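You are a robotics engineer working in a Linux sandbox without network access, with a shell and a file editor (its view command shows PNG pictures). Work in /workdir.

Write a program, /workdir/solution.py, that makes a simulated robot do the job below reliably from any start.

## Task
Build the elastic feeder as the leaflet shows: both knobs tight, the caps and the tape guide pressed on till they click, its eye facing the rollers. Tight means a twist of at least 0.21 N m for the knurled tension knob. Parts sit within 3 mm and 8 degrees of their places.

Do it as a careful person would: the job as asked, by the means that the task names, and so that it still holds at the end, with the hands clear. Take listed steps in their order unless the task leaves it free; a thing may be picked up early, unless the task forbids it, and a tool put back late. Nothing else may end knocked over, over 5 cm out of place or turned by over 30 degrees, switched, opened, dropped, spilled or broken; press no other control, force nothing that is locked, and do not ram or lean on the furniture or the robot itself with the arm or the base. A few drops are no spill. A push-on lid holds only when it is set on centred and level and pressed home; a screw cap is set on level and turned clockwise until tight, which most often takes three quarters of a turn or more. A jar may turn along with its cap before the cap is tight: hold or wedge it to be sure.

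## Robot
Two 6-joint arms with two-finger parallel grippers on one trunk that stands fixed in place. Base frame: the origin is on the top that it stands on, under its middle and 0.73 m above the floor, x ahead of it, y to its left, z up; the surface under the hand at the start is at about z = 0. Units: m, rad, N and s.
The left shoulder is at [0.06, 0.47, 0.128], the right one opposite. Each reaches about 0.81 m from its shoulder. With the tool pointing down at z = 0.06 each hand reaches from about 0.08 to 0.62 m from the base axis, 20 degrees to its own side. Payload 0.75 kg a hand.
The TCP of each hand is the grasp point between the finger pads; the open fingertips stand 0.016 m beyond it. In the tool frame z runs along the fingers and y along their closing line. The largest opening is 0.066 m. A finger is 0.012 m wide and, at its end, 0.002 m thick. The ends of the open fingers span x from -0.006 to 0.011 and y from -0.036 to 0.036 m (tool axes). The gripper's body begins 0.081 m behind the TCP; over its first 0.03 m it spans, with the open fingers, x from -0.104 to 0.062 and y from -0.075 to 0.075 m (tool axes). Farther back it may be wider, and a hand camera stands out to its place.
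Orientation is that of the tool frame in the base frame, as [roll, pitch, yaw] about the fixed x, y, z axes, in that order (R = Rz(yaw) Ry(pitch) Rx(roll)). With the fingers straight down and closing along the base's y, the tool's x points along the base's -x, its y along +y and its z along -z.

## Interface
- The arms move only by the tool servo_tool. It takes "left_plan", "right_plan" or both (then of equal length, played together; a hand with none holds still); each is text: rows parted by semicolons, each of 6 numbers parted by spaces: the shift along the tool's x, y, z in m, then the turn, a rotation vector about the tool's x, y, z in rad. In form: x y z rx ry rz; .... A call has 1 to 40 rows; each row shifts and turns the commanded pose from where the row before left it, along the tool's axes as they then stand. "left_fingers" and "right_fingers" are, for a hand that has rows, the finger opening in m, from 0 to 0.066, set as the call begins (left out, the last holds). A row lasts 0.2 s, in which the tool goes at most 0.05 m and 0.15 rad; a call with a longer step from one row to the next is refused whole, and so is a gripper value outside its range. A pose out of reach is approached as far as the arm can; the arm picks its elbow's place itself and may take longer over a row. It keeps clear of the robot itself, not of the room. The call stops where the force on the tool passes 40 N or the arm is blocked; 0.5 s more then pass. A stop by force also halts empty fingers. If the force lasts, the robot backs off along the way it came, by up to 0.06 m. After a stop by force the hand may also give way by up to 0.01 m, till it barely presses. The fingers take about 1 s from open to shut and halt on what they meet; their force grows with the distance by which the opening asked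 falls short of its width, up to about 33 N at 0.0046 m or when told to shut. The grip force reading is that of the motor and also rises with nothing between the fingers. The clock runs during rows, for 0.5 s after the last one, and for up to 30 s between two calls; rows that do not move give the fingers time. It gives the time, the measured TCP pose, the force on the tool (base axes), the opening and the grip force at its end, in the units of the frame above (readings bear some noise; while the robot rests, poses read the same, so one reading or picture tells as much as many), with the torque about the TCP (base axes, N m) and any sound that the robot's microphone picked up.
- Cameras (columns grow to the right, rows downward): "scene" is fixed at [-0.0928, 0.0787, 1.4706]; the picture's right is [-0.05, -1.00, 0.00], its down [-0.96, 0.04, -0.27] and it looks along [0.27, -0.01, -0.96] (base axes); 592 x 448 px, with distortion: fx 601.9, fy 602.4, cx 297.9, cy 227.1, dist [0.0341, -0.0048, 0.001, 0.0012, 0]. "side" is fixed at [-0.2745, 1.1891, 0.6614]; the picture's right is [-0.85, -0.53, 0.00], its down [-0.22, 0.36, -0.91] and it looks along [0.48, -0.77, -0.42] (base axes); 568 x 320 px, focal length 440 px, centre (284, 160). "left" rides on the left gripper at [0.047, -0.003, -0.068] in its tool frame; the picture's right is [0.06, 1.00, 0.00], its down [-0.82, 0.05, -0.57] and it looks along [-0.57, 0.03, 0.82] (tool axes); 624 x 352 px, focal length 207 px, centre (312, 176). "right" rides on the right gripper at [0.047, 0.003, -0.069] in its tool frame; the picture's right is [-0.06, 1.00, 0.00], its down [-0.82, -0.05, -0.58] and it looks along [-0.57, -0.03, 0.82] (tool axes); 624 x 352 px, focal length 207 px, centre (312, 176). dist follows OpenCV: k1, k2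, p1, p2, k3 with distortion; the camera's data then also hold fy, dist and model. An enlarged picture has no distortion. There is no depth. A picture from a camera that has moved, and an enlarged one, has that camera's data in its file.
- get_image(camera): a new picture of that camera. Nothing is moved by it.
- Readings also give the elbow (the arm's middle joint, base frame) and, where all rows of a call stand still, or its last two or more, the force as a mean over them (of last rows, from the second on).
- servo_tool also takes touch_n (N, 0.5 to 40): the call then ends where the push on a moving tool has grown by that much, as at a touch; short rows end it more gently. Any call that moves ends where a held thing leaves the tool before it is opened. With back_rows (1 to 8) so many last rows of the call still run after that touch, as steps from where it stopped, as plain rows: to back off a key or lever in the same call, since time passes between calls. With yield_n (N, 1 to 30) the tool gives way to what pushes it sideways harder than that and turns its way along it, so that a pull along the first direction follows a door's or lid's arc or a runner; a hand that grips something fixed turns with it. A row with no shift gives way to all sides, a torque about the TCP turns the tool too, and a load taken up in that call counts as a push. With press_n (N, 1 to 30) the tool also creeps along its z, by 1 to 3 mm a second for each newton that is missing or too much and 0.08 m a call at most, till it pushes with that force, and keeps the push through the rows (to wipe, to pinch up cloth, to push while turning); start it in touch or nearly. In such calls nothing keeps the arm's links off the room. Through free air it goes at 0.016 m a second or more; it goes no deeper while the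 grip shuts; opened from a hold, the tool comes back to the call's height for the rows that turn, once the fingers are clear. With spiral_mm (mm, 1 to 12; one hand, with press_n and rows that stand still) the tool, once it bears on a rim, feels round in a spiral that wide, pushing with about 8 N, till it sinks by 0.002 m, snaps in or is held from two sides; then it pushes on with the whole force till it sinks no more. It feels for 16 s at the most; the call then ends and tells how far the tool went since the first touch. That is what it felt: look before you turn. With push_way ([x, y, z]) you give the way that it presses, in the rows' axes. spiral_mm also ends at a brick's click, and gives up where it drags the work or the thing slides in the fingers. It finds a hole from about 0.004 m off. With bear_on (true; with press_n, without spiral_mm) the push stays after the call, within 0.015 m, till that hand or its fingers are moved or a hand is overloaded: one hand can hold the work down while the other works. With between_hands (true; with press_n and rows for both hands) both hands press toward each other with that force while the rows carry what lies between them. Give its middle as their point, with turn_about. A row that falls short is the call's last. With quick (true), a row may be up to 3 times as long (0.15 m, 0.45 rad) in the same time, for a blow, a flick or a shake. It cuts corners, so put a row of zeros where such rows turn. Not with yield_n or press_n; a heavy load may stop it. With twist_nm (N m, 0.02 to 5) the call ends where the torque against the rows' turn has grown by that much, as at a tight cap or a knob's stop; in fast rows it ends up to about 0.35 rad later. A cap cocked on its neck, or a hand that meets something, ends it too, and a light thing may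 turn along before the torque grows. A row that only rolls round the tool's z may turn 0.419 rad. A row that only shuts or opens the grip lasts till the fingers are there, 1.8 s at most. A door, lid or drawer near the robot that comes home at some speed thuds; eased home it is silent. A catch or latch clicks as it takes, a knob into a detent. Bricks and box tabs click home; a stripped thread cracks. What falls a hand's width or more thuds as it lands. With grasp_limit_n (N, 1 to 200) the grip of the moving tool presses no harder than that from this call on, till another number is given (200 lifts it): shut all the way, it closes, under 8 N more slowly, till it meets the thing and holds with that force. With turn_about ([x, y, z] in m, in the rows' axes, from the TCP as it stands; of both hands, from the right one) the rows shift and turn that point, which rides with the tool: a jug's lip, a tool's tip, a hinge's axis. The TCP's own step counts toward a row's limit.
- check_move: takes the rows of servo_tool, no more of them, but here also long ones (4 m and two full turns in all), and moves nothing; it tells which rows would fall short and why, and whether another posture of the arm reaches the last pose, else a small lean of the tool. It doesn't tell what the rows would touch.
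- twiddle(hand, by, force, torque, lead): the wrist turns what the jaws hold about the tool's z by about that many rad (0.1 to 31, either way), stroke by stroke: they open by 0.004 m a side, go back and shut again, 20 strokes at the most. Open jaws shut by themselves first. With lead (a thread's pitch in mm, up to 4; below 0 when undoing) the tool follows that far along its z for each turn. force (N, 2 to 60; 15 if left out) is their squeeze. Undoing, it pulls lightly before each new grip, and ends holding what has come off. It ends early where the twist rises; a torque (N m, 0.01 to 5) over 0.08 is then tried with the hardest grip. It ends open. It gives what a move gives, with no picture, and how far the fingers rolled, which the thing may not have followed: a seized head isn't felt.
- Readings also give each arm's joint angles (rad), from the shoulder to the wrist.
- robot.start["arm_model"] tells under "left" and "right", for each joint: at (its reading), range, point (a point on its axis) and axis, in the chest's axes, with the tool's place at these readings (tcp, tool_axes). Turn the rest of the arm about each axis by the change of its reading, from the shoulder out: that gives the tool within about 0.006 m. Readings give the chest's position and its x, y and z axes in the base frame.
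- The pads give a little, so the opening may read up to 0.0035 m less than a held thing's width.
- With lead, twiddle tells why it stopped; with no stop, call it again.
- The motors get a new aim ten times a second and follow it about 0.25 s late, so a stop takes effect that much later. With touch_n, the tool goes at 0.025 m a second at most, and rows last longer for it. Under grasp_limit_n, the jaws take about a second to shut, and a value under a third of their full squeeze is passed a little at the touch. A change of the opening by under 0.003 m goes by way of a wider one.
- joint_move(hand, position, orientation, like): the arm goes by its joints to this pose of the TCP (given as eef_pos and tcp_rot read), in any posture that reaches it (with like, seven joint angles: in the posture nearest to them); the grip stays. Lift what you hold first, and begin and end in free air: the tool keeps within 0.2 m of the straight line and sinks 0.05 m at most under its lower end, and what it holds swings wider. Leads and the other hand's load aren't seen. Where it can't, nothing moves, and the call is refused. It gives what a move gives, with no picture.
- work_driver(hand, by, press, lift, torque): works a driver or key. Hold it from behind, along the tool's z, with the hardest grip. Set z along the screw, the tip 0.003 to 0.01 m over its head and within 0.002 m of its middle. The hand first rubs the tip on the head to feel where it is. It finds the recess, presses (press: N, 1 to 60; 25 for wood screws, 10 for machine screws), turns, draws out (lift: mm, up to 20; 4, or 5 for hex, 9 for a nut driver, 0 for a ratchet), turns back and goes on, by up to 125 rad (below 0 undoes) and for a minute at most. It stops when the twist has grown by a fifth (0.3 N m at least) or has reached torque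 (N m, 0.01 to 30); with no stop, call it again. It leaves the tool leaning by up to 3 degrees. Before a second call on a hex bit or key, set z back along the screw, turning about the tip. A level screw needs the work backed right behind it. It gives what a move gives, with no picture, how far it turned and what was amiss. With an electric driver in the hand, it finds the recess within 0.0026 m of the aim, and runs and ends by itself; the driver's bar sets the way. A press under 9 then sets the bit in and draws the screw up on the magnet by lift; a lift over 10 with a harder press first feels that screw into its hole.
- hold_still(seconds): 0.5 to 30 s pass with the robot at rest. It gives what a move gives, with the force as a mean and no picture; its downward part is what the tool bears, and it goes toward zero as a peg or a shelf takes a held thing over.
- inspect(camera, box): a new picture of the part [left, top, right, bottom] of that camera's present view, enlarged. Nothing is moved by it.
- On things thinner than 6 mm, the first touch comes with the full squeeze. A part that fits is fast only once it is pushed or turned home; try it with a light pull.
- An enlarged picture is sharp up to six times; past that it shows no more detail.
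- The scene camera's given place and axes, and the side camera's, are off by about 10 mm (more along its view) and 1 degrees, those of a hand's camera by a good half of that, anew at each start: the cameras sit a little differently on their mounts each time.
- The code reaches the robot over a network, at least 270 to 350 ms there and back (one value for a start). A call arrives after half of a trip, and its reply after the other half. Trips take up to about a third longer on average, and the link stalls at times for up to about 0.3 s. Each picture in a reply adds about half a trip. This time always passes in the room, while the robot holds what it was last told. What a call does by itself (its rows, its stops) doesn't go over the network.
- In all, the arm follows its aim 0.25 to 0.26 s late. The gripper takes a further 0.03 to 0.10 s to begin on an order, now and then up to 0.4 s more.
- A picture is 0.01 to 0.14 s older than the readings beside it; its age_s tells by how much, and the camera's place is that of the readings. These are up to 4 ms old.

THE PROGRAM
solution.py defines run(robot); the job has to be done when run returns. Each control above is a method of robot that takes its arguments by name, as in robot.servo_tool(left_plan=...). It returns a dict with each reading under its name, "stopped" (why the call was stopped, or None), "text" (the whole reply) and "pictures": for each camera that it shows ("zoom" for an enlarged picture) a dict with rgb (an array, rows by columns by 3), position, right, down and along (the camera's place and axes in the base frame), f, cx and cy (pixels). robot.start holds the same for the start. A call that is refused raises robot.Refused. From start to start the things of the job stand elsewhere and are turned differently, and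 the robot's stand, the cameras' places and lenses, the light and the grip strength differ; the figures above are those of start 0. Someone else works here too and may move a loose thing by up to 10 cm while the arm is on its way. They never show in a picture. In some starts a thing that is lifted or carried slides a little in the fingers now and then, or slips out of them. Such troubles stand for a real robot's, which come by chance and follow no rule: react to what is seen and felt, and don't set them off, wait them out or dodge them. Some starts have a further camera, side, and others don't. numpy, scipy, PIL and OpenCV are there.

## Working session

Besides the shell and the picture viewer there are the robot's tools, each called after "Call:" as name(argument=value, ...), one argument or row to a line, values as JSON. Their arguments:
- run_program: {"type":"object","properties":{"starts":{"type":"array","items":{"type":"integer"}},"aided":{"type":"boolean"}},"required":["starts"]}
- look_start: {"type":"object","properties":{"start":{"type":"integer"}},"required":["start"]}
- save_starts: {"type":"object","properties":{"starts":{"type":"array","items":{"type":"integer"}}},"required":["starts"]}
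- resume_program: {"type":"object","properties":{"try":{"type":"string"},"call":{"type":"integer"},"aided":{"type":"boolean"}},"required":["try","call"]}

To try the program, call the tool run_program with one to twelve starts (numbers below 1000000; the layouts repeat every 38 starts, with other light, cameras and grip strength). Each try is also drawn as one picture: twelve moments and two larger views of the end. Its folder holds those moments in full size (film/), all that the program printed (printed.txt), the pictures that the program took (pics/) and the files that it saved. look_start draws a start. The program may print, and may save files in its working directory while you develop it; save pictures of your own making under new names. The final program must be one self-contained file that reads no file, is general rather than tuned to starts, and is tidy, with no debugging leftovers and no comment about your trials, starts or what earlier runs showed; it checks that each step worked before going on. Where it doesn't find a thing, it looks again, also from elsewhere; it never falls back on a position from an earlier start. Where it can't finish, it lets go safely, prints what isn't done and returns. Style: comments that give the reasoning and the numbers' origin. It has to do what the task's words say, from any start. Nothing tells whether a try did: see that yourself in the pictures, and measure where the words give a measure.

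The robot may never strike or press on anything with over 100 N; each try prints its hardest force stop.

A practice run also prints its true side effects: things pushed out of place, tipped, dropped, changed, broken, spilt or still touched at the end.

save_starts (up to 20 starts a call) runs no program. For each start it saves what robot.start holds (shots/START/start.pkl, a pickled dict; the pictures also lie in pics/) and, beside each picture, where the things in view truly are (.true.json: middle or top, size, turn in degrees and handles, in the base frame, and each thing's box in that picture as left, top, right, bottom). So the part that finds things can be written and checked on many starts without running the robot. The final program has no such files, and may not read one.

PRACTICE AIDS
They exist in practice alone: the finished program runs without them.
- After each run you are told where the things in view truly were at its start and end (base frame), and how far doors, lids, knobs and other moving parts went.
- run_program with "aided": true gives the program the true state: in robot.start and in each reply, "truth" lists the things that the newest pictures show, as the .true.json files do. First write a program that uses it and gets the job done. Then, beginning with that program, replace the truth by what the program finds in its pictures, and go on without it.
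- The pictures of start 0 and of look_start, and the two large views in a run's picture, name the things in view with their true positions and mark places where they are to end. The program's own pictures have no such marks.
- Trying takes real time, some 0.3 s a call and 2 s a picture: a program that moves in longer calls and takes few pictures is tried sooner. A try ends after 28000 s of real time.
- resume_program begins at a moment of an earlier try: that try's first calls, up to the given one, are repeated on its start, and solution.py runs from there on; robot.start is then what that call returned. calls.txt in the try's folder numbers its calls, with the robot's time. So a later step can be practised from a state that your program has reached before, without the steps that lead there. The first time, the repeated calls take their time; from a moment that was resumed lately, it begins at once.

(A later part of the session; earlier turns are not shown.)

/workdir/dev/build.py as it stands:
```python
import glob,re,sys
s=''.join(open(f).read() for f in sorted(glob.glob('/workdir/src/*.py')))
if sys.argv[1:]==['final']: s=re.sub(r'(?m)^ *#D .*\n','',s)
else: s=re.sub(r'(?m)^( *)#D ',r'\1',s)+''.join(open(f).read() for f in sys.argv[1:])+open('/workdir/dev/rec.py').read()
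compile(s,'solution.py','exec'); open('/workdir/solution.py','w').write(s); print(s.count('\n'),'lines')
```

```bash
cd /workdir; cat dev/rec.py; cat dev/lg.sh; cat src/b_base.py | head -70
```

```text
# ---- DEV recorder
import pickle, sys, time, traceback, ctypes
cv2.setNumThreads(1)
try: _l=ctypes.CDLL("libc.so.6"); _l.mallopt(-3,1<<25); _l.mallopt(-1,1<<28)
except Exception: pass
np.set_printoptions(precision=4,suppress=True,linewidth=200,legacy='1.25')
CALLS=[]; OUT=open('dbg.txt','w'); KEEP={'pics':{},'fits':[],'steps':[],'moves':[]}
def dbg(*a): print('[%d]'%len(CALLS),*a,file=OUT,flush=True)
def note_picture(p,arm):
    p.n=len(CALLS); KEEP['pics'][p.n]=(p.pose,arm and arm.side,arm and arm.q,arm and arm.pose,np.median(arm.woods,0) if arm and arm.woods else None)
def note_fit(tag,part,p,pose,score,share,ref=None): KEEP['fits'].append((tag,part.kind,p.n,pose,score,share,ref))
def note_move(arm,r,rows,o):
    s=arm.side; KEEP['moves'].append((len(CALLS),s,arm.aim.copy(),arm.q.copy(),arm.trim.copy(),arm.direction.copy()))
    dbg('  .',s[0],len(rows),(arm.pose[:3,3]*1e3).round(),'err',((arm.pose-arm.aimed_pose)[:3,3]*1e3).round(1),'F',np.round(r.get(s+'_mean force',r[s+'_force'])),'w %.1f'%(arm.width*1e3),'t',(arm.trim*1e3).round(),arm.hitch or '',r.get('heard') or '')
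def note_step(job,step):
    c=job.calibration; KEEP['steps'].append((len(CALLS),str(step),c.x.copy(),c.covariance.copy(),dict(c.given_mount),[(p.kind,p.pose,p.score,list(p.shades)) for p in job.table.loose],job.table.leaflet,job.overview.correction,[(a.command,a.aim,a.direction,a.trim,np.median(a.woods,0)) for a in job.arms]))
    dbg('DONE',step)
def strip(r): return {a:(b if a!='pictures' else {c:{x:y for x,y in p.items() if x!='rgb'} for c,p in b.items()}) for a,b in r.items()}
class Rec:
    def __init__(s,robot): s._r=robot; s.start=robot.start; s.Refused=robot.Refused
    def __getattr__(s,n):
        f=getattr(s._r,n)
        def g(**k):
            try: r=f(**k)
            except s._r.Refused as e:
                CALLS.append((n,k,str(e))); dbg('REFUSED',n,e); raise
            CALLS.append((n,k,strip(r))); return r
        return g
_run=run
def run(robot):
    t0=time.time()
    try: _run(Rec(robot))
    except Exception: dbg(traceback.format_exc()); print(traceback.format_exc()[-400:])
    finally:
        job=KEEP.pop('job',None)
        if job: c=job.calibration; KEEP['cal']=(c.x,c.covariance,c.given_mount)
        pickle.dump(dict(start=strip(robot.start),calls=CALLS,keep=KEEP),open('log.pkl','wb')); dbg('real',round(time.time()-t0),'cpu',round(time.process_time()))
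#!/bin/bash
# lg.sh run from to [nomoves]
awk -F'[][]' -v a=$2 -v b=$3 '$2>=a && $2<=b' /workdir/runs/$1/dbg.txt | { [ -n "$4" ] && grep -vE "$4" || cat; } | cut -c1-135 | sed -E 's/ +/ /g; s/\[ /[/g; s/ \]/]/g'


# ---------------------------------------------------------------- the feeder base in a hand's picture

BASE_HALF = np.array([0.14, 0.065])
BASE_FOOT, BASE_TOP, BASE_BEVEL = 5 * MM, 13 * MM, 1.5 * MM  # the plate stands on feet


def limb(profile, eye_out, eye_up):
    """Which corner (out, up) of a cross-section is outermost for an eye above it: that one is its outline."""
    out, up = np.array(profile).T
    widest = np.argmax((out - np.atleast_1d(eye_out)[:, None]) / np.maximum(eye_up - up, 1e-3), 1)
    return out[widest], up[widest]


def box_outline(half, foot, top, bevel, eye):
    """Points round a bevelled box's silhouette, with the edges' directions and their outward sides."""
    parts = []
    for axis in (0, 1):
        run = np.arange(2 * MM - half[1 - axis], half[1 - axis] - 1.5 * MM, 2 * MM)
        wide = half[axis]
        section = [(wide - bevel, foot), (wide, foot + bevel), (wide, top - bevel), (wide - bevel, top)]
        for sign in (-1, 1):
            out, up = limb(section, sign * eye[axis], eye[2])
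            points, along, outward = np.zeros((3, len(run), 3))
            points[:, axis], points[:, 1 - axis], points[:, 2] = sign * out, run, up
            along[:, 1 - axis], outward[:, axis] = 1, sign
            parts.append((points, along, outward))
    return [np.vstack(column) for column in zip(*parts)]


def greenness(rgb):
    return (rgb[..., 1] - rgb[..., 0]) / (rgb.sum(-1) + 30)


def fit_base(picture, guess, covariance, reach):
    """The base's pose in the camera from the edges where green meets wood, sought within reach pixels.

    Returns the pose, the edges' information matrix and that of the guess, or None.
    """
    tint, light = greenness(picture.rgb), picture.rgb.sum(-1)
    layers = np.dstack([(tint > 0.02) & (light > 70), (tint < -0.03) & (light > 130),
                        picture.rgb[..., 1] - picture.rgb[..., 0]]).astype(np.float32)
    pose, prior = guess, np.linalg.inv(covariance)
    for width in [w for w in (60, 30, 14) if w <= reach] + [6, 3, 3]:
        points, along, outward = box_outline(BASE_HALF, BASE_FOOT, BASE_TOP, BASE_BEVEL, inverse(pose)[:3, 3])
        at, normal = edge_normals(picture, pose, points, along, outward)
        steps = np.arange(-width - 4, width + 4.1, 0.5)
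        green, wood, level = np.moveaxis(picture.sample(at[:, None] + normal[:, None] * steps[:, None], layers), -1, 0)
        k = np.arange(8, len(steps) - 8)
        clean = np.minimum.reduce([green[:, k - 4], green[:, k - 7], wood[:, k + 4], wood[:, k + 7]]) > 0.9
        best = k[np.argmax(np.where(clean, level[:, k - 1] - level[:, k + 1] - 0.05 * abs(steps[k]), -1e9), 1)]
        seen = clean.any(1) & (apply(pose, points)[:, 2] > 0.02)
        if seen.sum() < 30:
            return None
        # The share of green in the pixels across the edge places it to a fraction of a pixel.
        across = np.take_along_axis(level, best[:, None] + np.arange(-5, 6), 1)[seen]
        share = (across - across[:, -1:]) / (across[:, :1] - across[:, -1:])
        offset = steps[best[seen] - 5] + (share.sum(1) - 0.5) * 0.5
        pose, information, miss = fit_outline(picture, pose, points[seen], at[seen] + normal[seen] * offset[:, None],
                                              normal[seen], max(0.25, width / 10), guess, prior)
    if (abs(miss) < 0.5).sum() < max(30, 0.6 * len(miss)):
        return None
    return pose, information, prior
```

```bash
cd /workdir; dev/lg.sh 019_start9 60 78 "Traceback"; echo; dev/lg.sh 019_start15 92 110 Traceback; for s in 5 6 8 11 18; do grep -E "offset|  \. " runs/019_start$s/dbg.txt | tail -2 | cut -c1-130; done
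```

```text
[60] . l 71 [329. -130. 96.] err [-1.2 1.5 -4.9] F [-3. 7. -1.] w 40.1 t [0. 0. -1. 0.] 
[61] . l 0 [335. -129. 85.] err [-0.2 0.6 -3.7] F [-1. 2. -0.] w 40.1 t [0. 0. -1. 0.] 
[63] measure small roller [0.9 -0.6] yaw 0 z -0.5 0.73
[64] . l 0 [330. -128. 62.] err [1. 0.3 -2.3] F [4. -7. -1.] w 40.1 t [1. 0. 2. -4.] 
[65] . l 0 [335. -126. 54.] err [0.6 -0.3 1.2] F [1. -1. 2.] w 40.1 t [1. 0. 2. -4.] 
[66] measure small roller [0.2 -0.] yaw 0 z -0.7 0.63
[67] . l 0 [335. -126. 23.] err [0.9 -0.3 0.1] F [1. -1. 1.] w 40.1 t [1. 0. 1. -4.] 
[68] . l 5 [335. -126. 21.] err [0.8 0.3 -1.8] F [-1. 3. 3.] w 22.4 t [1. 0. 1. -4.] 
[69] load small roller [9.7 0.6 20.7] moved [-0.5 -1.4 -0.7] [0.1 0.1 -0.] 0.65
[70] . l 25 [252. 198. 115.] err [1.8 0. 1.4] F [-0. -0. -2.] w 22.4 t [1. 0. 1. -4.] 
[71] . l 0 [257. 201. 106.] err [1.3 -0.7 4.2] F [0. -0. 2.] w 22.4 t [1. 0. 1. -4.] 
[72] load small roller [9.7 0.6 21.] moved [-0.1 -0. -0.2] [0. -0.1 -0.] 0.71
[73] base left surprise 2.8 [202.4 146.3 78.6] [-0.8 -0.6 0.9 0. 0.2 -0.]
[73] offset [0.13 0.08] miss 0.15 over entry 20.1 [-0.7 -0.2 0.]
[74] . l 0 [253. 198. 103.] err [1.2 0.5 0.7] F [2. -1. 1.] w 22.4 t [0. 0. -2. -10.] 
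[75] . l 0 [257. 201. 90.] err [0.3 -0.2 0.5] F [-0. 1. 2.] w 22.4 t [0. 0. -2. -10.] 
[76] load small roller [9.7 0.6 20.7] moved [0.1 0.1 0.2] [0.1 -0. -0.1] 0.72
[77] base left surprise 0.8 [202.6 146.2 78.6] [-0.2 -0.5 0.3 -0. 0. 0.]
[77] offset [0.1 0.23] miss 0.25 over entry 6.0 [-0.1 0.1 0.1]
[78] . l 0 [258. 201. 83.] err [1.2 -0.7 5.] F [-3. 7. 16.] w 22.8 t [0. 0. -3. -10.] 
[78] real 126 cpu 20

[92] load small roller [9.4 -0.1 22.] moved [0. -0.1 -0.1] [-0.1 0. 0.] 0.69
[93] base right surprise 3.6 [208.4 181.6 -16.3] [0.2 -0.2 0.4 -0. -0.1 0.1]
[93] offset [0.28 0.77] miss 0.82 over entry 10.3 [-0.2 0.2 -0.3]
[94] . r 0 [263. 123. 101.] err [-0.5 0.1 -2.3] F [0. -1. -2.] w 22.5 t [0. 0. 1. -1.] 
[95] . r 0 [258. 124. 91.] err [0.2 -0.5 0.7] F [3. 7. 0.] w 22.5 t [0. 0. 1. -1.] 
[96] load small roller [9.5 -0.1 22.1] moved [-0. -0. -0.1] [0. 0.1 0.] 0.7
[97] base right surprise 1.4 [208.4 181.7 -16.4] [0.2 0.2 0.1 0. 0. -0.1]
[97] offset [0.17 -1.16] miss 1.18 over entry 6.8 [-0.5 -0.2 0.7]
[98] . r 0 [263. 124. 104.] err [-0.6 1.6 1.1] F [1. -2. -2.] w 22.5 t [1. 0. 0. 3.] 
[99] . r 0 [258. 125. 94.] err [-0.3 0.7 3.2] F [2. 8. -0.] w 22.5 t [1. 0. 0. 3.] 
[100] load small roller [9.5 -0.1 22.] moved [-0. -0. 0.1] [0.1 0. 0.] 0.7
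[101] base right surprise 4.5 [208.1 181.7 -16.3] [0.4 -0.3 0.2 -0. -0.1 0.2]
[101] offset [-0.29 0.13] miss 0.31 over entry 8.7 [0.1 0.2 -0.9]
[102] . r 0 [264. 124. 106.] err [0.2 1.1 3.2] F [-1. -2. -2.] w 22.5 t [1. 0. -2. -3.] 
[103] . r 0 [259. 126. 88.] err [0.8 1. -2.6] F [0. 2. 1.] w 22.5 t [1. 0. -2. -3.] 
[104] load small roller [9.5 -0. 22.1] moved [-0.1 -0. -0.1] [-0.1 0. 0.] 0.7
[105] base right surprise 1.5 [208.2 181.8 -16.4] [0.4 0.3 0.3 0. 0. -0.1]
[105] offset [0.06 -0.08] miss 0.10 over entry 1.4 [-0.6 -0. 0.6]
[106] . r 0 [264. 123. 98.] err [-0.3 0.4 -4.9] F [-1. -0. -2.] w 22.5 t [1. 0. -0. -1.] 
[107] . r 0 [259. 125. 89.] err [0.3 0.7 -1.3] F [3. 8. -0.] w 22.5 t [1. 0. -0. -1.] 
[108] load small roller [9.6 -0.1 22.1] moved [0. -0. -0.] [-0. -0.1 -0.] 0.69
[109] base right surprise 0.5 [208.1 181.9 -16.5] [-0.1 0.1 0. 0. -0. -0.]
[109] offset [-0.08 0.2] miss 0.22 over entry 4.7 [-0.3 -0. 0.1]
[110] . r 0 [259. 127. 85.] err [1.4 2.3 6.4] F [1. 1. 13.] w 22.6 t [1. 0. 1. -1.] 
[110] real 154 cpu 21
[84] offset [0.23 0.15] miss 0.28 over entry 5.3 [0.4 0.1 0. ]
[85]   . r 0 [266.  55.  75.] err [-0.9 -0.3  0.6] F [2. 7. 0.] w 22.8 t [-1.  1. -4. -0.]  
[88] offset [0.24 0.05] miss 0.24 over entry 5.0 [-0.2 -0.1  0.1]
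[89]   . r 0 [271. -44.  75.] err [-0.2  0.1 -0.1] F [1. 0. 0.] w 22.9 t [ 0. -0. -0.  2.]  
[80] offset [-0.17 -0.37] miss 0.41 over entry 5.5 [-0.2  0.1 -0.4]
[81]   . r 0 [188. -25.  76.] err [ 0.8  0.1 -0.5] F [-0. -0.  1.] w 22.7 t [ 1. -1. -1.  4.]  
[73] offset [ 0.03 -0.3 ] miss 0.30 over entry 4.8 [ 0.1 -0.  -0. ]
[74]   . r 0 [ 226. -121.   77.] err [-1.   0.2  0.2] F [-0.  0.  2.] w 22.3 t [-0.  1. -2.  4.]  
[77] offset [ 0.3  -0.05] miss 0.31 over entry 4.3 [ 0.2 -0.2 -0. ]
[78]   . r 0 [376. -56.  76.] err [-0.4 -0.   0.4] F [1. 0. 1.] w 22.4 t [-0.  0. -1.  3.]  
```

```bash
cd /workdir; diff src_v3/h_work.py src/h_work.py | head -220; diff src_v3/c_arm.py src/c_arm.py | head -150
```

```text
17c17
< TIGHT = 0.35
---
> TIGHT = 0.36
250c250,251
<         if score < CRISP or np.linalg.norm((found - step.seat)[:2, 3]) > 2.5 * MM:
---
>         # What lies under a part has edges much like its own, the rollers' for the bridge most of all.
>         if score < (0.6 if part.kind == "bridge" else 0.39) or np.linalg.norm((found - step.seat)[:2, 3]) > 3 * MM:
267c268,270
<             arm.sink(pose @ grip)
---
>             arm.jump(pose @ grip)
>             if 1.2 * MM < -arm.miss(pose @ grip)[2] < 6 * MM and not arm.hitch:
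>                 arm.jump(shifted(pose @ grip, UP * arm.miss(pose @ grip)[2]))
319c322
<         arm.sink(tool)
---
>         arm.go(tool, step=4 * MM, rest=1)
353,357c356,358
<     def lower(self, arm, step, base, height, pace):
<         """Aims the held part at this height on its pin; returns how far above that it stays."""
<         arm.go(base @ step.at(height) @ arm.grip, step=pace, rest=1)
<         #D dbg('lowered', step.kind, 'to %.1f' % (height / MM), 'short %.1f' % (((inverse(base) @ arm.pose @ inverse(arm.grip))[2, 3] - height) / MM))
<         return (inverse(base) @ arm.pose @ inverse(arm.grip))[2, 3] - height
---
>     @staticmethod
>     def felt_height(arm, base):
>         return (inverse(base) @ arm.pose @ inverse(arm.grip))[2, 3]
383c384
<             blocked = self.lower(arm, step, base, step.entry - 6 * MM, 3 * MM) > 4.5 * MM
---
>             arm.jump(base @ step.at(step.entry - 6 * MM) @ arm.grip)
384a386,387
>             blocked = self.felt_height(arm, base) > step.entry - 2 * MM
>             #D dbg('entered', step.kind, '%.1f' % ((self.felt_height(arm, base) - step.entry) / MM), 'BLOCKED' if blocked else '')
401c404,405
<             if self.lower(arm, step, base, stage, 4 * MM) > 6 * MM or arm.hitch:
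---
>             arm.go(base @ step.at(stage) @ arm.grip, step=4 * MM, rest=1)
>             if self.felt_height(arm, base) > stage + 9 * MM or arm.hitch:
408c412
<         height = (inverse(base) @ arm.pose @ inverse(arm.grip))[2, 3]
---
>         height = self.felt_height(arm, base)
462c466
<             # The twist grows by 0.75 N m per rad, so once it is felt it is read after every step of 0.08 rad.
---
>             # The twist grows by about 0.7 N m per rad, so once it is felt it is read after every step of 0.08 rad.
469,471c473,476
<             #D dbg('stroke', 'yaw %.2f' % yaw, 'twist %.3f' % arm.twist, 'lag %.3f' % ((arm.aim - arm.q)[5] * 14.9))
<             twists = twists + [arm.twist] if stiff else []
<             stiff = bool(arm.hitch) or arm.twist > 0.13
---
>             twist = arm.steady_twist() if stiff and arm.twist > 0.13 else 0.0
>             twists = twists + [twist] if twist else []
>             stiff = bool(arm.hitch) or arm.twist > 0.13 or twist > 0.13
>             #D dbg('stroke', 'yaw %.2f' % yaw, 'twist %.3f %.3f' % (arm.twist, twist))
473,474c478,479
<             stalled = len(twists) > 2 and twists[-1] < twists[-3] + 0.03
<             if arm.twist > TIGHT or stalled and min(twists[-3:]) > 0.28:
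---
>             stalled = len(twists) > 3 and twist < twists[-4] + 0.04
>             if twist > TIGHT or stalled and np.mean(twists[-3:]) > 0.29:
476c481
<             if stalled and stiff or not arm.holds(knob):
---
>             if stalled or not arm.holds(knob):
565c570,573
<                     arm.load, self.hint = None, arm.pose[:3, 3] * [1, 1, 0]
---
>                     part, arm.load, self.hint = arm.load, None, arm.pose[:3, 3] * [1, 1, 0]
>                     # Only what slips out right over its pin can have fallen onto it.
>                     if part.step and np.linalg.norm((apply(self.calibration.base, part.step.seat[:3, 3]) - self.hint)[:2]) > 0.03:
>                         self.table.assign(part, None)
151a152,159
>     def steady_twist(self):
>         """One reading is good to about 0.03 N m; the mean of four to half of that."""
>         twists = [self.twist]
>         for _ in range(3):
>             self.play([np.zeros(6)])
>             twists.append(self.twist)
>         return np.mean(twists)
> 
180a189,195
>     def aim_at(self, aim):
>         """Makes these readings the aim and notes which joints turn back for them; returns the pose to command."""
>         onward = (aim - self.farthest) * self.direction
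>         self.aim, self.farthest, self.landed = aim, np.where((onward > 0) | (onward < -WORTH_TURNING), aim, self.farthest), False
>         self.direction = np.where(onward < -WORTH_TURNING, -self.direction, self.direction)
>         return self.command_for(aim)
> 
183,189c198
<         rows, self.landed = [], False
<         for self.aim in path:
<             onward = (self.aim - self.farthest) * self.direction
<             self.farthest = np.where((onward > 0) | (onward < -WORTH_TURNING), self.aim, self.farthest)
<             self.direction = np.where(onward < -WORTH_TURNING, -self.direction, self.direction)
<             rows += self.rows_to(self.command_for(self.aim))
<         self.play(rows + [np.zeros(6)] * rest, fingers, **options)
---
>         self.play([row for aim in path for row in self.rows_to(self.aim_at(aim))] + [np.zeros(6)] * rest, fingers, **options)
210c219
<     def go(self, pose, step=0.03, **options):
---
>     def go(self, pose, step, **options):
236,238c245,251
<         above = shifted(pose, about_z(heading(pose[:3, 3] - SHOULDER[self.side])) @ [0, -4 * MM, 9 * MM])
<         path = self.path_through([*way, above, above], 0.03)
<         self.follow(path + self.path_through([pose], 3.4 * MM, path[-1]), fingers, rest=1)
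---
>         above = shifted(pose, about_z(heading(pose[:3, 3] - SHOULDER[self.side])) @ [0, -6 * MM, 12 * MM])
>         if way:
>             self.follow(self.path_through([*way, above], 0.03), fingers, rest=1)
>         else:
>             self.jump(above)
>         if not self.hitch:
>             self.jump(pose)
254,259d266
<     def sink(self, pose):
<         """Goes straight down to pose from a landing above it, and on if it stops short."""
<         self.go(pose, step=0.006, rest=1)
<         if not self.hitch and -6 * MM < self.miss(pose)[2] < -1 * MM:
<             self.go(shifted(pose, UP * self.miss(pose)[2]), rest=1)
< 
264,271c271,284
<         """Goes by the joints to pose. This also makes the robot's commanded pose known again."""
<         self.aim = self.farthest = np.clip(self.readings_at(pose), JOINT_LOW, JOINT_HIGH)
<         self.direction = np.where(self.aim > self.q, 1, -1)
<         command = self.command_for(self.aim)
<         self.take(self.robot.joint_move(hand=self.side, position=command[:3, 3].tolist(),
<                                         orientation=Rotation.from_matrix(command[:3, :3]).as_euler("xyz").tolist(),
<                                         like=np.insert(self.counted(np.insert(self.aim, 2, 0)), 2, 0).tolist()))
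<         self.command, self.lost, self.landed = command, False, False
---
>         """Goes by the joints to pose, which over a few centimetres is straight enough.
> 
>         Rows each leave a little error in the robot's commanded pose; this sets it exactly.
>         """
>         command = self.aim_at(np.clip(self.readings_at(pose), JOINT_LOW - 0.04, JOINT_HIGH + 0.04))
>         like = np.insert(self.counted(np.insert(joints_for(self.side, command), 2, 0)), 2, 0)
>         try:
>             self.take(self.robot.joint_move(hand=self.side, position=command[:3, 3].tolist(), like=like.tolist(),
>                                             orientation=Rotation.from_matrix(command[:3, :3]).as_euler("xyz").tolist()))
>         except self.robot.Refused:
>             # Rows get as near as the arm can.
>             return self.play(self.rows_to(command))
>         #D note_move(self, self.reply, [], {})
>         self.command, self.lost = command, False
```

```bash
cd /workdir; for s in 0 1 2 3 4 17; do echo "== $s"; grep -E "offset|==" runs/017_start$s/dbg.txt | awk '/==/{printf "\n%s %s %s:", $3,$4,$5; next} {for(i=1;i<=NF;i++){if($i=="miss")m=$(i+1); if($i=="entry")e=$(i+1)}; printf " %s@%s", m, e}'; echo; done | cut -c1-170
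```

```text
== 0

the small roller: 1.40@17.3 0.66@5.2 0.16@5.7 0.27@-6.7
the large roller: 0.78@16.9 0.72@5.5 2.35@1.2 2.58@6.5 0.60@6.5 0.53@-5.3
the small roller: 0.61@14.9 0.76@6.4 1.51@5.2 0.45@5.3 0.34@-5.5
the bridge on: 1.63@16.1 0.16@4.9 0.53@-5.6
the cap on: 1.70@17.5 0.63@5.6 0.67@4.1 0.79@6.0 1.70@6.8 0.20@6.5
the cap on: 1.42@16.2 0.51@5.7
the guide on: 1.27@17.3 0.87@5.4 1.38@5.3 1.19@6.0 0.83@6.7 0.97@5.6 0.42@5.2
the pad on: 1.72@17.6 0.20@5.5 0.51@-6.4
the pad on: 1.43@20.2 1.14@8.6 0.23@-0.3 0.56@3.8 1.72@-0.2 1.15@13.7 0.73@3.6 0.22@10.8 0.24@7.8 0.22@-4.6
the plate on: 0.62@16.9 0.57@5.4 0.22@-6.3
the plate on: 0.65@18.4 0.46@6.4 0.32@-5.7
the black spool: 0.23@15.5 1.60@7.0 1.64@3.8 0.31@6.5 0.06@-4.6
the white spool: 1.88@15.3 1.12@6.9 0.38@5.4 0.47@-6.7
the collar on: 0.19@17.6 0.06@5.4 0.24@-7.2
the collar on: 1.37@24.9 1.19@2.0 0.81@5.4 0.65@3.6 1.41@6.0 1.11@6.1 2.66@4.9 0.98@8.9 0.70@4.7 0.86@6.5 1.19@5.8 0.52@6.0 0.29@-6.9
the knob on:
the knob on:
the knob on:
the knob on: 1.10@15.9 0.90@7.0 0.70@3.9 0.45@5.2 0.27@-3.5
the knob on: 1.85@16.2 0.41@6.1 0.93@-3.1
== 1

the small roller: 1.28@17.4 1.69@6.2 1.19@5.7 1.34@5.6 0.55@4.7 0.76@-5.5
the large roller: 1.94@13.5 0.73@6.7 0.57@6.4 0.40@-8.2
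the small roller: 1.82@15.4 0.71@5.2 0.26@5.5 0.77@-6.8
the bridge on: 1.58@13.8 1.20@0.6 1.47@8.3 1.06@8.2 2.81@4.1 1.38@6.5 0.73@5.4 0.72@-3.0
the cap on: 1.33@16.5 0.85@6.4 0.59@3.5 1.69@7.9 1.23@6.9 0.56@5.4
the cap on: 1.61@25.7 1.95@0.6 1.03@1.8 1.60@3.3 1.44@11.8 1.63@6.4 1.12@2.3 1.76@0.6 1.63@4.4 1.25@9.9 1.35@7.7 0.84@8.7 0.85@7.3 0.68@8.0 1.61@2.1 0.44@12.5 1.27@7.2 1.
the guide on: 2.82@14.5 0.20@6.0
the pad on: 2.61@14.8 0.41@5.8 0.24@-6.9
the pad on: 2.59@14.1 0.72@5.5 0.93@4.7 0.38@4.8 0.56@-5.7
the plate on: 2.88@14.9 2.11@5.6 1.28@4.6 1.28@5.3 0.63@6.6 1.04@-7.0
the plate on: 2.44@15.4 0.64@5.3 1.17@6.5 1.07@6.1 0.42@5.2 0.16@-7.2
the black spool: 2.66@14.4 1.02@4.7 0.93@5.4 2.39@6.0 1.25@4.6 0.68@6.9 0.37@-6.4
the white spool: 2.06@14.1 0.73@5.0 1.16@6.3 0.64@5.0 0.51@5.2 1.65@-6.2 2.10@10.3 1.65@6.0 0.74@5.4 1.39@5.9 0.50@6.2 0.60@-6.4
the collar on: 0.55@13.3 1.16@6.8 0.57@7.8 0.77@-6.4
the collar on: 1.51@18.5 0.74@7.0 1.40@7.1 1.62@5.4 0.53@6.7 0.82@-6.1
the knob on:
the knob on: 0.93@21.8 1.19@7.0 0.60@5.4 1.61@5.4 0.48@6.5 0.16@-2.9
the knob on:
the knob on: 1.09@18.6 0.33@6.0 0.54@-3.5
== 2

the small roller: 1.54@20.4 0.83@3.9 0.34@5.8 0.23@-4.2
the large roller: 0.84@15.6 1.21@5.2 1.08@4.1 0.34@6.6 0.37@-7.5
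the small roller: 2.73@17.4 1.03@3.9 2.39@5.3 1.42@6.8 0.91@5.9 0.73@5.6 0.32@-7.4
the bridge on: 1.13@15.4 0.50@3.5 1.84@2.1 1.31@7.5 1.98@8.2 1.00@3.0 0.26@5.0 0.36@-5.7
the cap on: 2.85@14.6 1.24@13.2 1.04@0.3 0.93@12.0 0.80@6.6
the cap on: 1.77@15.7 0.60@5.9 0.35@5.3
the guide on:
the guide on: 4.36@26.8 1.86@-0.4 0.38@2.6 0.69@2.9 0.27@4.7
the pad on: 1.33@21.8 1.11@5.9 0.93@4.7 0.67@4.7 0.30@5.7 0.11@-6.0
the pad on: 1.83@20.0 0.98@7.3 1.21@4.7 0.36@7.5 1.91@0.4 1.19@13.3 0.47@-1.9 0.14@7.3 0.22@-4.9
the plate on: 1.91@13.8 1.00@13.5 1.20@8.6 0.85@4.1 0.49@0.3 0.61@2.8 1.24@8.8 0.22@6.2 2.00@0.1 2.36@18.2 1.65@4.8 0.60@7.9 0.91@3.1 0.88@12.1 0.29@1.0 1.37@9.9
the plate on: 3.05@12.4 1.41@7.1 2.00@0.1 1.88@6.6 1.05@7.0 1.99@9.2 0.41@8.1 0.50@-3.9
the plate on: 7.10@15.3 1.62@1.3 1.47@7.8 0.87@4.2 0.31@5.1 0.85@-10.6
the black spool: 1.71@11.0 0.54@10.8 1.70@3.2 3.06@14.8 2.38@0.6 1.13@4.8 2.14@10.8 0.34@0.8 2.27@11.3 0.47@1.7 0.27@6.0 2.10@0.2 0.56@18.3 1.16@10.9 0.57@4.0 0.94@-0.3
the black spool: 5.01@11.4 1.08@6.0 0.34@1.7 0.50@5.3 1.98@0.4 2.25@16.0 0.74@9.7 0.60@2.6 0.47@0.2 1.95@4.4 0.84@9.1 1.28@4.1 1.21@13.1 0.90@12.2 0.35@3.8 0.88@-2.1
the black spool:
the black spool: 0.93@15.9 1.68@5.3 2.12@5.3 1.43@5.0 1.41@4.8 0.44@5.2 0.54@-6.9
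the white spool: 3.99@16.3 0.93@11.6 1.01@1.6 1.40@7.1 0.32@3.1 0.36@11.0 0.93@2.6 0.25@4.2 0.74@0.6 1.92@12.6 1.38@4.9 1.11@6.9 1.08@9.2 1.31@3.3 0.14@6.2 1.18@1.0
the white spool: 3.12@15.5 0.77@10.2 1.60@0.7 1.39@8.2 1.05@4.2 1.37@4.1 0.61@11.5 1.57@2.7 1.41@9.2 0.55@1.8 0.91@5.7 0.83@5.6 0.87@5.2 0.65@7.4 0.84@0.8 1.64@12.9 1.29@
the white spool: 2.85@15.6 1.27@4.0 0.87@3.3 0.92@5.6 0.40@6.3 0.81@0.9 1.81@13.3 0.95@6.6 0.26@6.7 0.80@-0.4 1.23@13.5 1.30@9.3 0.94@3.3 0.33@5.3 0.27@-2.6
the white spool: 3.15@12.5 1.40@12.7 1.08@0.2 1.73@4.3 0.48@7.0 1.30@-4.5
the collar on: 7.94@11.9 1.37@5.9 0.68@2.8 0.61@8.5 0.97@-2.3 1.69@13.4 0.99@0.6 0.28@5.5 2.01@0.1 1.81@17.4 0.40@7.0 0.49@-10.0
the collar on: 7.14@14.9 0.81@3.8 1.23@2.2 0.66@1.5 0.61@12.6 0.75@8.2 0.71@0.1 1.22@24.3 0.21@4.1 0.66@-6.3
the knob on: 0.55@15.4 0.68@5.2 0.69@3.7 0.56@5.7 2.59@-1.3 2.15@12.3 1.62@5.3 0.23@5.8 0.36@-4.2
the knob on: 1.43@17.4 0.54@5.7 0.65@-4.6
== 3

the small roller: 1.10@22.2 0.77@5.3 1.07@5.1 0.44@4.9 0.88@-6.7
the large roller:
the large roller:
the large roller: 2.12@20.5 0.58@6.0 0.36@-5.5
the small roller: 1.03@20.3 1.16@6.1 0.53@7.2 0.30@-6.5
the bridge on:
the bridge on: 1.17@19.2 0.58@5.9 0.39@-6.2
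the cap on: 5.07@14.5 1.54@3.3 1.55@3.9 1.04@2.4 0.35@7.3
the cap on: 3.39@11.9 0.10@4.3 0.83@-2.2 2.24@18.7 1.23@8.7 1.21@4.9 2.12@6.4 0.95@5.4 1.49@0.2 0.59@8.7 1.67@4.9 1.35@5.5 0.63@6.0 0.77@3.0 1.99@4.0 0.49@4.0
the guide on: 4.08@26.1 1.19@7.4 0.50@5.3 1.68@6.5 1.07@6.0 0.50@5.6 0.94@4.3 0.43@6.6
the pad on: 2.37@15.0 1.64@5.7 0.97@6.9 0.43@4.8 0.34@-5.6
the pad on: 1.50@18.1 0.95@5.5 1.66@6.6 0.72@4.7 1.05@5.1 1.07@5.9 0.42@6.5 0.09@-7.1
the plate on: 3.69@17.2 1.26@3.7 0.47@5.6 0.84@-6.0
the plate on: 0.92@20.3 1.30@9.7 0.75@1.9 0.88@0.2 0.93@5.3 1.46@1.3 1.82@16.1 0.66@4.5 0.81@1.9 0.61@2.4 1.15@7.5 0.89@8.2 0.75@6.7 2.45@0.1 3.37@20.0 0.23@11.8 0.32@-1.
the black spool: 3.86@13.8 1.33@14.1 0.23@11.0 1.15@5.2 1.00@9.4 0.54@-6.9 1.19@0.5 1.08@6.4 1.04@2.3 0.95@14.0 1.03@4.4 0.53@3.1 1.59@12.9 1.75@8.9 0.55@6.3 0.85@-14.7
the white spool: 2.76@15.3 1.05@4.9 2.02@5.8 1.23@5.2 0.64@4.6 0.76@-5.5
the collar on: 5.64@14.1 1.33@5.1 1.93@4.5 1.16@7.0 0.47@5.7 0.91@-5.1
the collar on: 4.98@17.1 0.40@6.9 0.61@-8.0
the knob on: 1.95@18.4 0.07@5.3 0.03@-3.6
the knob on: 3.61@16.4 0.83@13.6 0.53@0.9 0.34@7.1 0.36@-1.5 0.36@7.1 1.74@-0.6 1.32@6.5 0.61@2.3 0.67@4.2 1.36@6.0 0.38@8.7 0.76@2.5 0.25@6.5 1.62@-0.8
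the knob on: 2.02@15.6 0.81@6.2 1.71@4.7 0.78@7.5 0.89@5.5 1.07@6.1 1.84@4.5 1.38@6.4 0.43@6.1 0.56@-0.2 1.59@11.3 0.56@7.4 0.69@-4.0
== 4

the small roller: 1.85@17.1 1.03@4.9 0.42@3.6 0.46@-4.7
the large roller: 2.23@15.4 1.99@4.5 0.85@6.3 1.93@4.2 1.24@6.0 0.62@4.9 0.11@-4.8
the small roller: 2.21@18.9 2.00@3.9 0.66@5.4 1.15@6.2 0.70@7.0 0.39@-8.1
the bridge on: 1.53@14.9 1.17@2.9 1.78@5.5 1.30@5.0 1.80@5.3 1.00@5.3 0.81@5.3 1.37@-5.7
the cap on: 1.57@20.4 0.63@6.5 1.01@5.1 0.84@5.9 1.26@5.4 0.95@6.6 1.04@5.7 3.12@5.1 1.05@5.4 1.98@4.2 0.88@4.9 1.40@6.4 1.51@5.7 1.92@5.8 2.19@6.6 2.18@4.4 0.75@7.0 1.84
the cap on: 0.57@15.3 0.56@4.9 3.34@0.2 2.71@17.9 2.60@5.5 1.91@6.3 0.15@4.9
the guide on: 2.32@18.2 0.49@4.6 2.25@0.3 1.73@17.1 0.90@8.6 0.58@5.0 0.64@5.2 0.70@4.8
the pad on: 1.05@18.4 0.91@5.7 0.50@6.0 0.24@-7.7
the pad on: 1.28@18.9 0.92@5.8 0.99@4.7 0.75@6.3 0.61@5.7 1.25@0.5 0.18@12.3 0.79@5.4 0.67@5.3 0.75@6.5 0.61@6.5 1.35@-0.0 0.57@12.5 0.57@4.1 0.34@-6.2
the plate on: 1.85@17.3 0.99@7.2 0.56@6.6 1.14@-6.7
the plate on: 2.86@17.4 0.37@5.5 0.57@-7.0
the black spool: 0.85@15.8 1.22@6.2 0.50@6.6 1.65@0.2 2.46@11.6 1.18@6.1 0.88@5.9 0.82@5.3 1.25@5.7 0.20@6.2 0.30@-6.8
the white spool: 0.58@18.0 1.48@4.3 0.24@5.1 1.27@-7.0
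the collar on: 2.81@17.0 1.28@5.9 0.90@6.2 0.50@5.7 0.54@-5.6
the collar on: 1.78@19.8 0.54@7.1 0.21@-8.3
the knob on:
the knob on: 0.77@21.3 2.00@6.3 0.53@6.4 0.33@-3.3
the knob on: 1.04@17.9 0.72@6.2 1.28@7.7 0.93@4.3 0.82@10.9 0.62@3.6 0.54@-3.6
== 17

the small roller: 1.09@18.9 0.42@6.1 0.25@-5.8
the large roller: 1.09@17.7 0.48@7.4 0.94@-6.4
the small roller: 1.79@21.1 0.65@6.2 0.97@5.6 2.08@5.9 1.87@5.2 0.50@5.2 0.53@-5.9
the bridge on:
the bridge on: 2.93@16.0 0.27@3.8 0.65@-6.6
the cap on: 1.73@19.3 1.83@4.8 1.18@5.5 0.46@5.3
the cap on: 1.54@15.9 1.85@5.4 2.13@5.8 0.93@5.8 1.07@5.7 1.45@6.1 1.96@5.9 0.93@5.3 1.04@5.2 0.24@6.3
the guide on:
the guide on: 2.36@21.9 0.85@5.5 1.07@4.0 0.93@7.7 0.90@4.8 0.64@4.3 1.69@5.6 1.32@6.0 1.52@7.5 0.05@4.6
the pad on: 1.39@15.4 1.06@6.8 1.72@6.6 2.80@3.3 1.27@5.4 1.24@8.0 1.51@4.8 2.03@7.4 1.03@5.2 1.47@3.9 2.28@4.1 1.60@8.4 0.78@5.5 1.34@-5.7
the pad on: 2.06@16.4 0.75@6.2 0.67@10.5 1.95@2.0 2.10@5.0 1.30@4.3 0.75@3.2 1.34@5.8 1.03@2.3 1.52@4.3 0.38@8.6 1.42@5.2 1.50@10.3 0.62@10.0 0.92@9.0 1.76@0.2 1.78@3.7 0
the pad on: 1.80@14.5 1.02@7.7 0.99@1.9 0.77@3.6 1.21@6.2 0.32@8.4 0.74@-4.5
the plate on: 1.38@15.6 0.27@5.8 0.39@-6.1
the plate on: 6.90@16.2 0.94@-1.5 0.72@2.5 0.13@3.3 0.45@4.4 0.96@-8.3
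the black spool: 2.93@16.2 0.60@2.7 0.91@4.1 0.97@6.5 2.25@6.6 2.06@7.9 0.43@3.1 0.75@6.6 1.28@7.3 1.74@6.3 1.75@4.9 1.49@3.2 2.39@7.1 1.04@1.4 1.40@7.7 1.02@7.5 1.32@7.1
the black spool: 0.46@14.8 1.63@2.8 0.43@7.0 2.34@0.5 0.50@10.4 0.21@3.3 1.26@5.1 1.47@7.3 1.36@4.7 0.96@7.6 1.72@6.3 2.79@5.7 2.33@4.8 0.76@5.1 0.90@7.4 0.43@6.0 0.78@-7
the white spool: 5.06@17.4 1.61@2.8 2.41@3.8 1.75@9.8 0.31@4.3 0.53@-4.9
the collar on: 1.50@11.5 0.39@5.7 0.73@-7.2
the collar on: 2.35@15.9 0.48@7.5 1.08@-5.9
the knob on:
the knob on: 3.59@13.8 1.01@10.7 1.00@4.2 0.72@4.2 1.30@7.5 1.92@4.5 2.39@7.8 1.72@3.0 1.07@18.2 2.42@-1.3 0.58@5.3 1.94@-1.6 2.57@8.7 1.53@3.7 1.86@10.6 0.43@1.6 2.11@5.
the knob on: 1.48@13.0 1.08@6.8 0.63@8.1 1.32@8.9 1.39@2.5 1.15@10.6 2.29@1.0 1.84@5.0 1.33@6.4 1.74@7.7 0.89@4.2 1.87@4.8 1.37@7.3 1.28@8.3 1.29@8.4 0.29@3.5 0.89@-2.2
the knob on: 2.45@10.7 0.97@13.7 0.49@-3.4 2.64@-0.6 2.37@14.1 0.94@8.3 1.03@4.9 1.08@5.0 1.60@10.5 1.27@4.8 1.61@6.2 0.85@6.5 1.78@5.7 2.73@7.1 2.41@6.5 2.38@5.7 3.15@7.
the knob on: 0.94@12.7 0.66@1.5 0.49@14.9 0.51@2.0 0.81@0.9 0.80@6.7 1.73@10.9 1.51@11.7 1.49@2.8 0.29@9.8 0.88@4.7 0.44@5.3 0.45@-2.1
```

```bash
cd /workdir; python dev/build.py && python dev/undef.py | head -1
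```

```text
2079 lines
undefined set()
```

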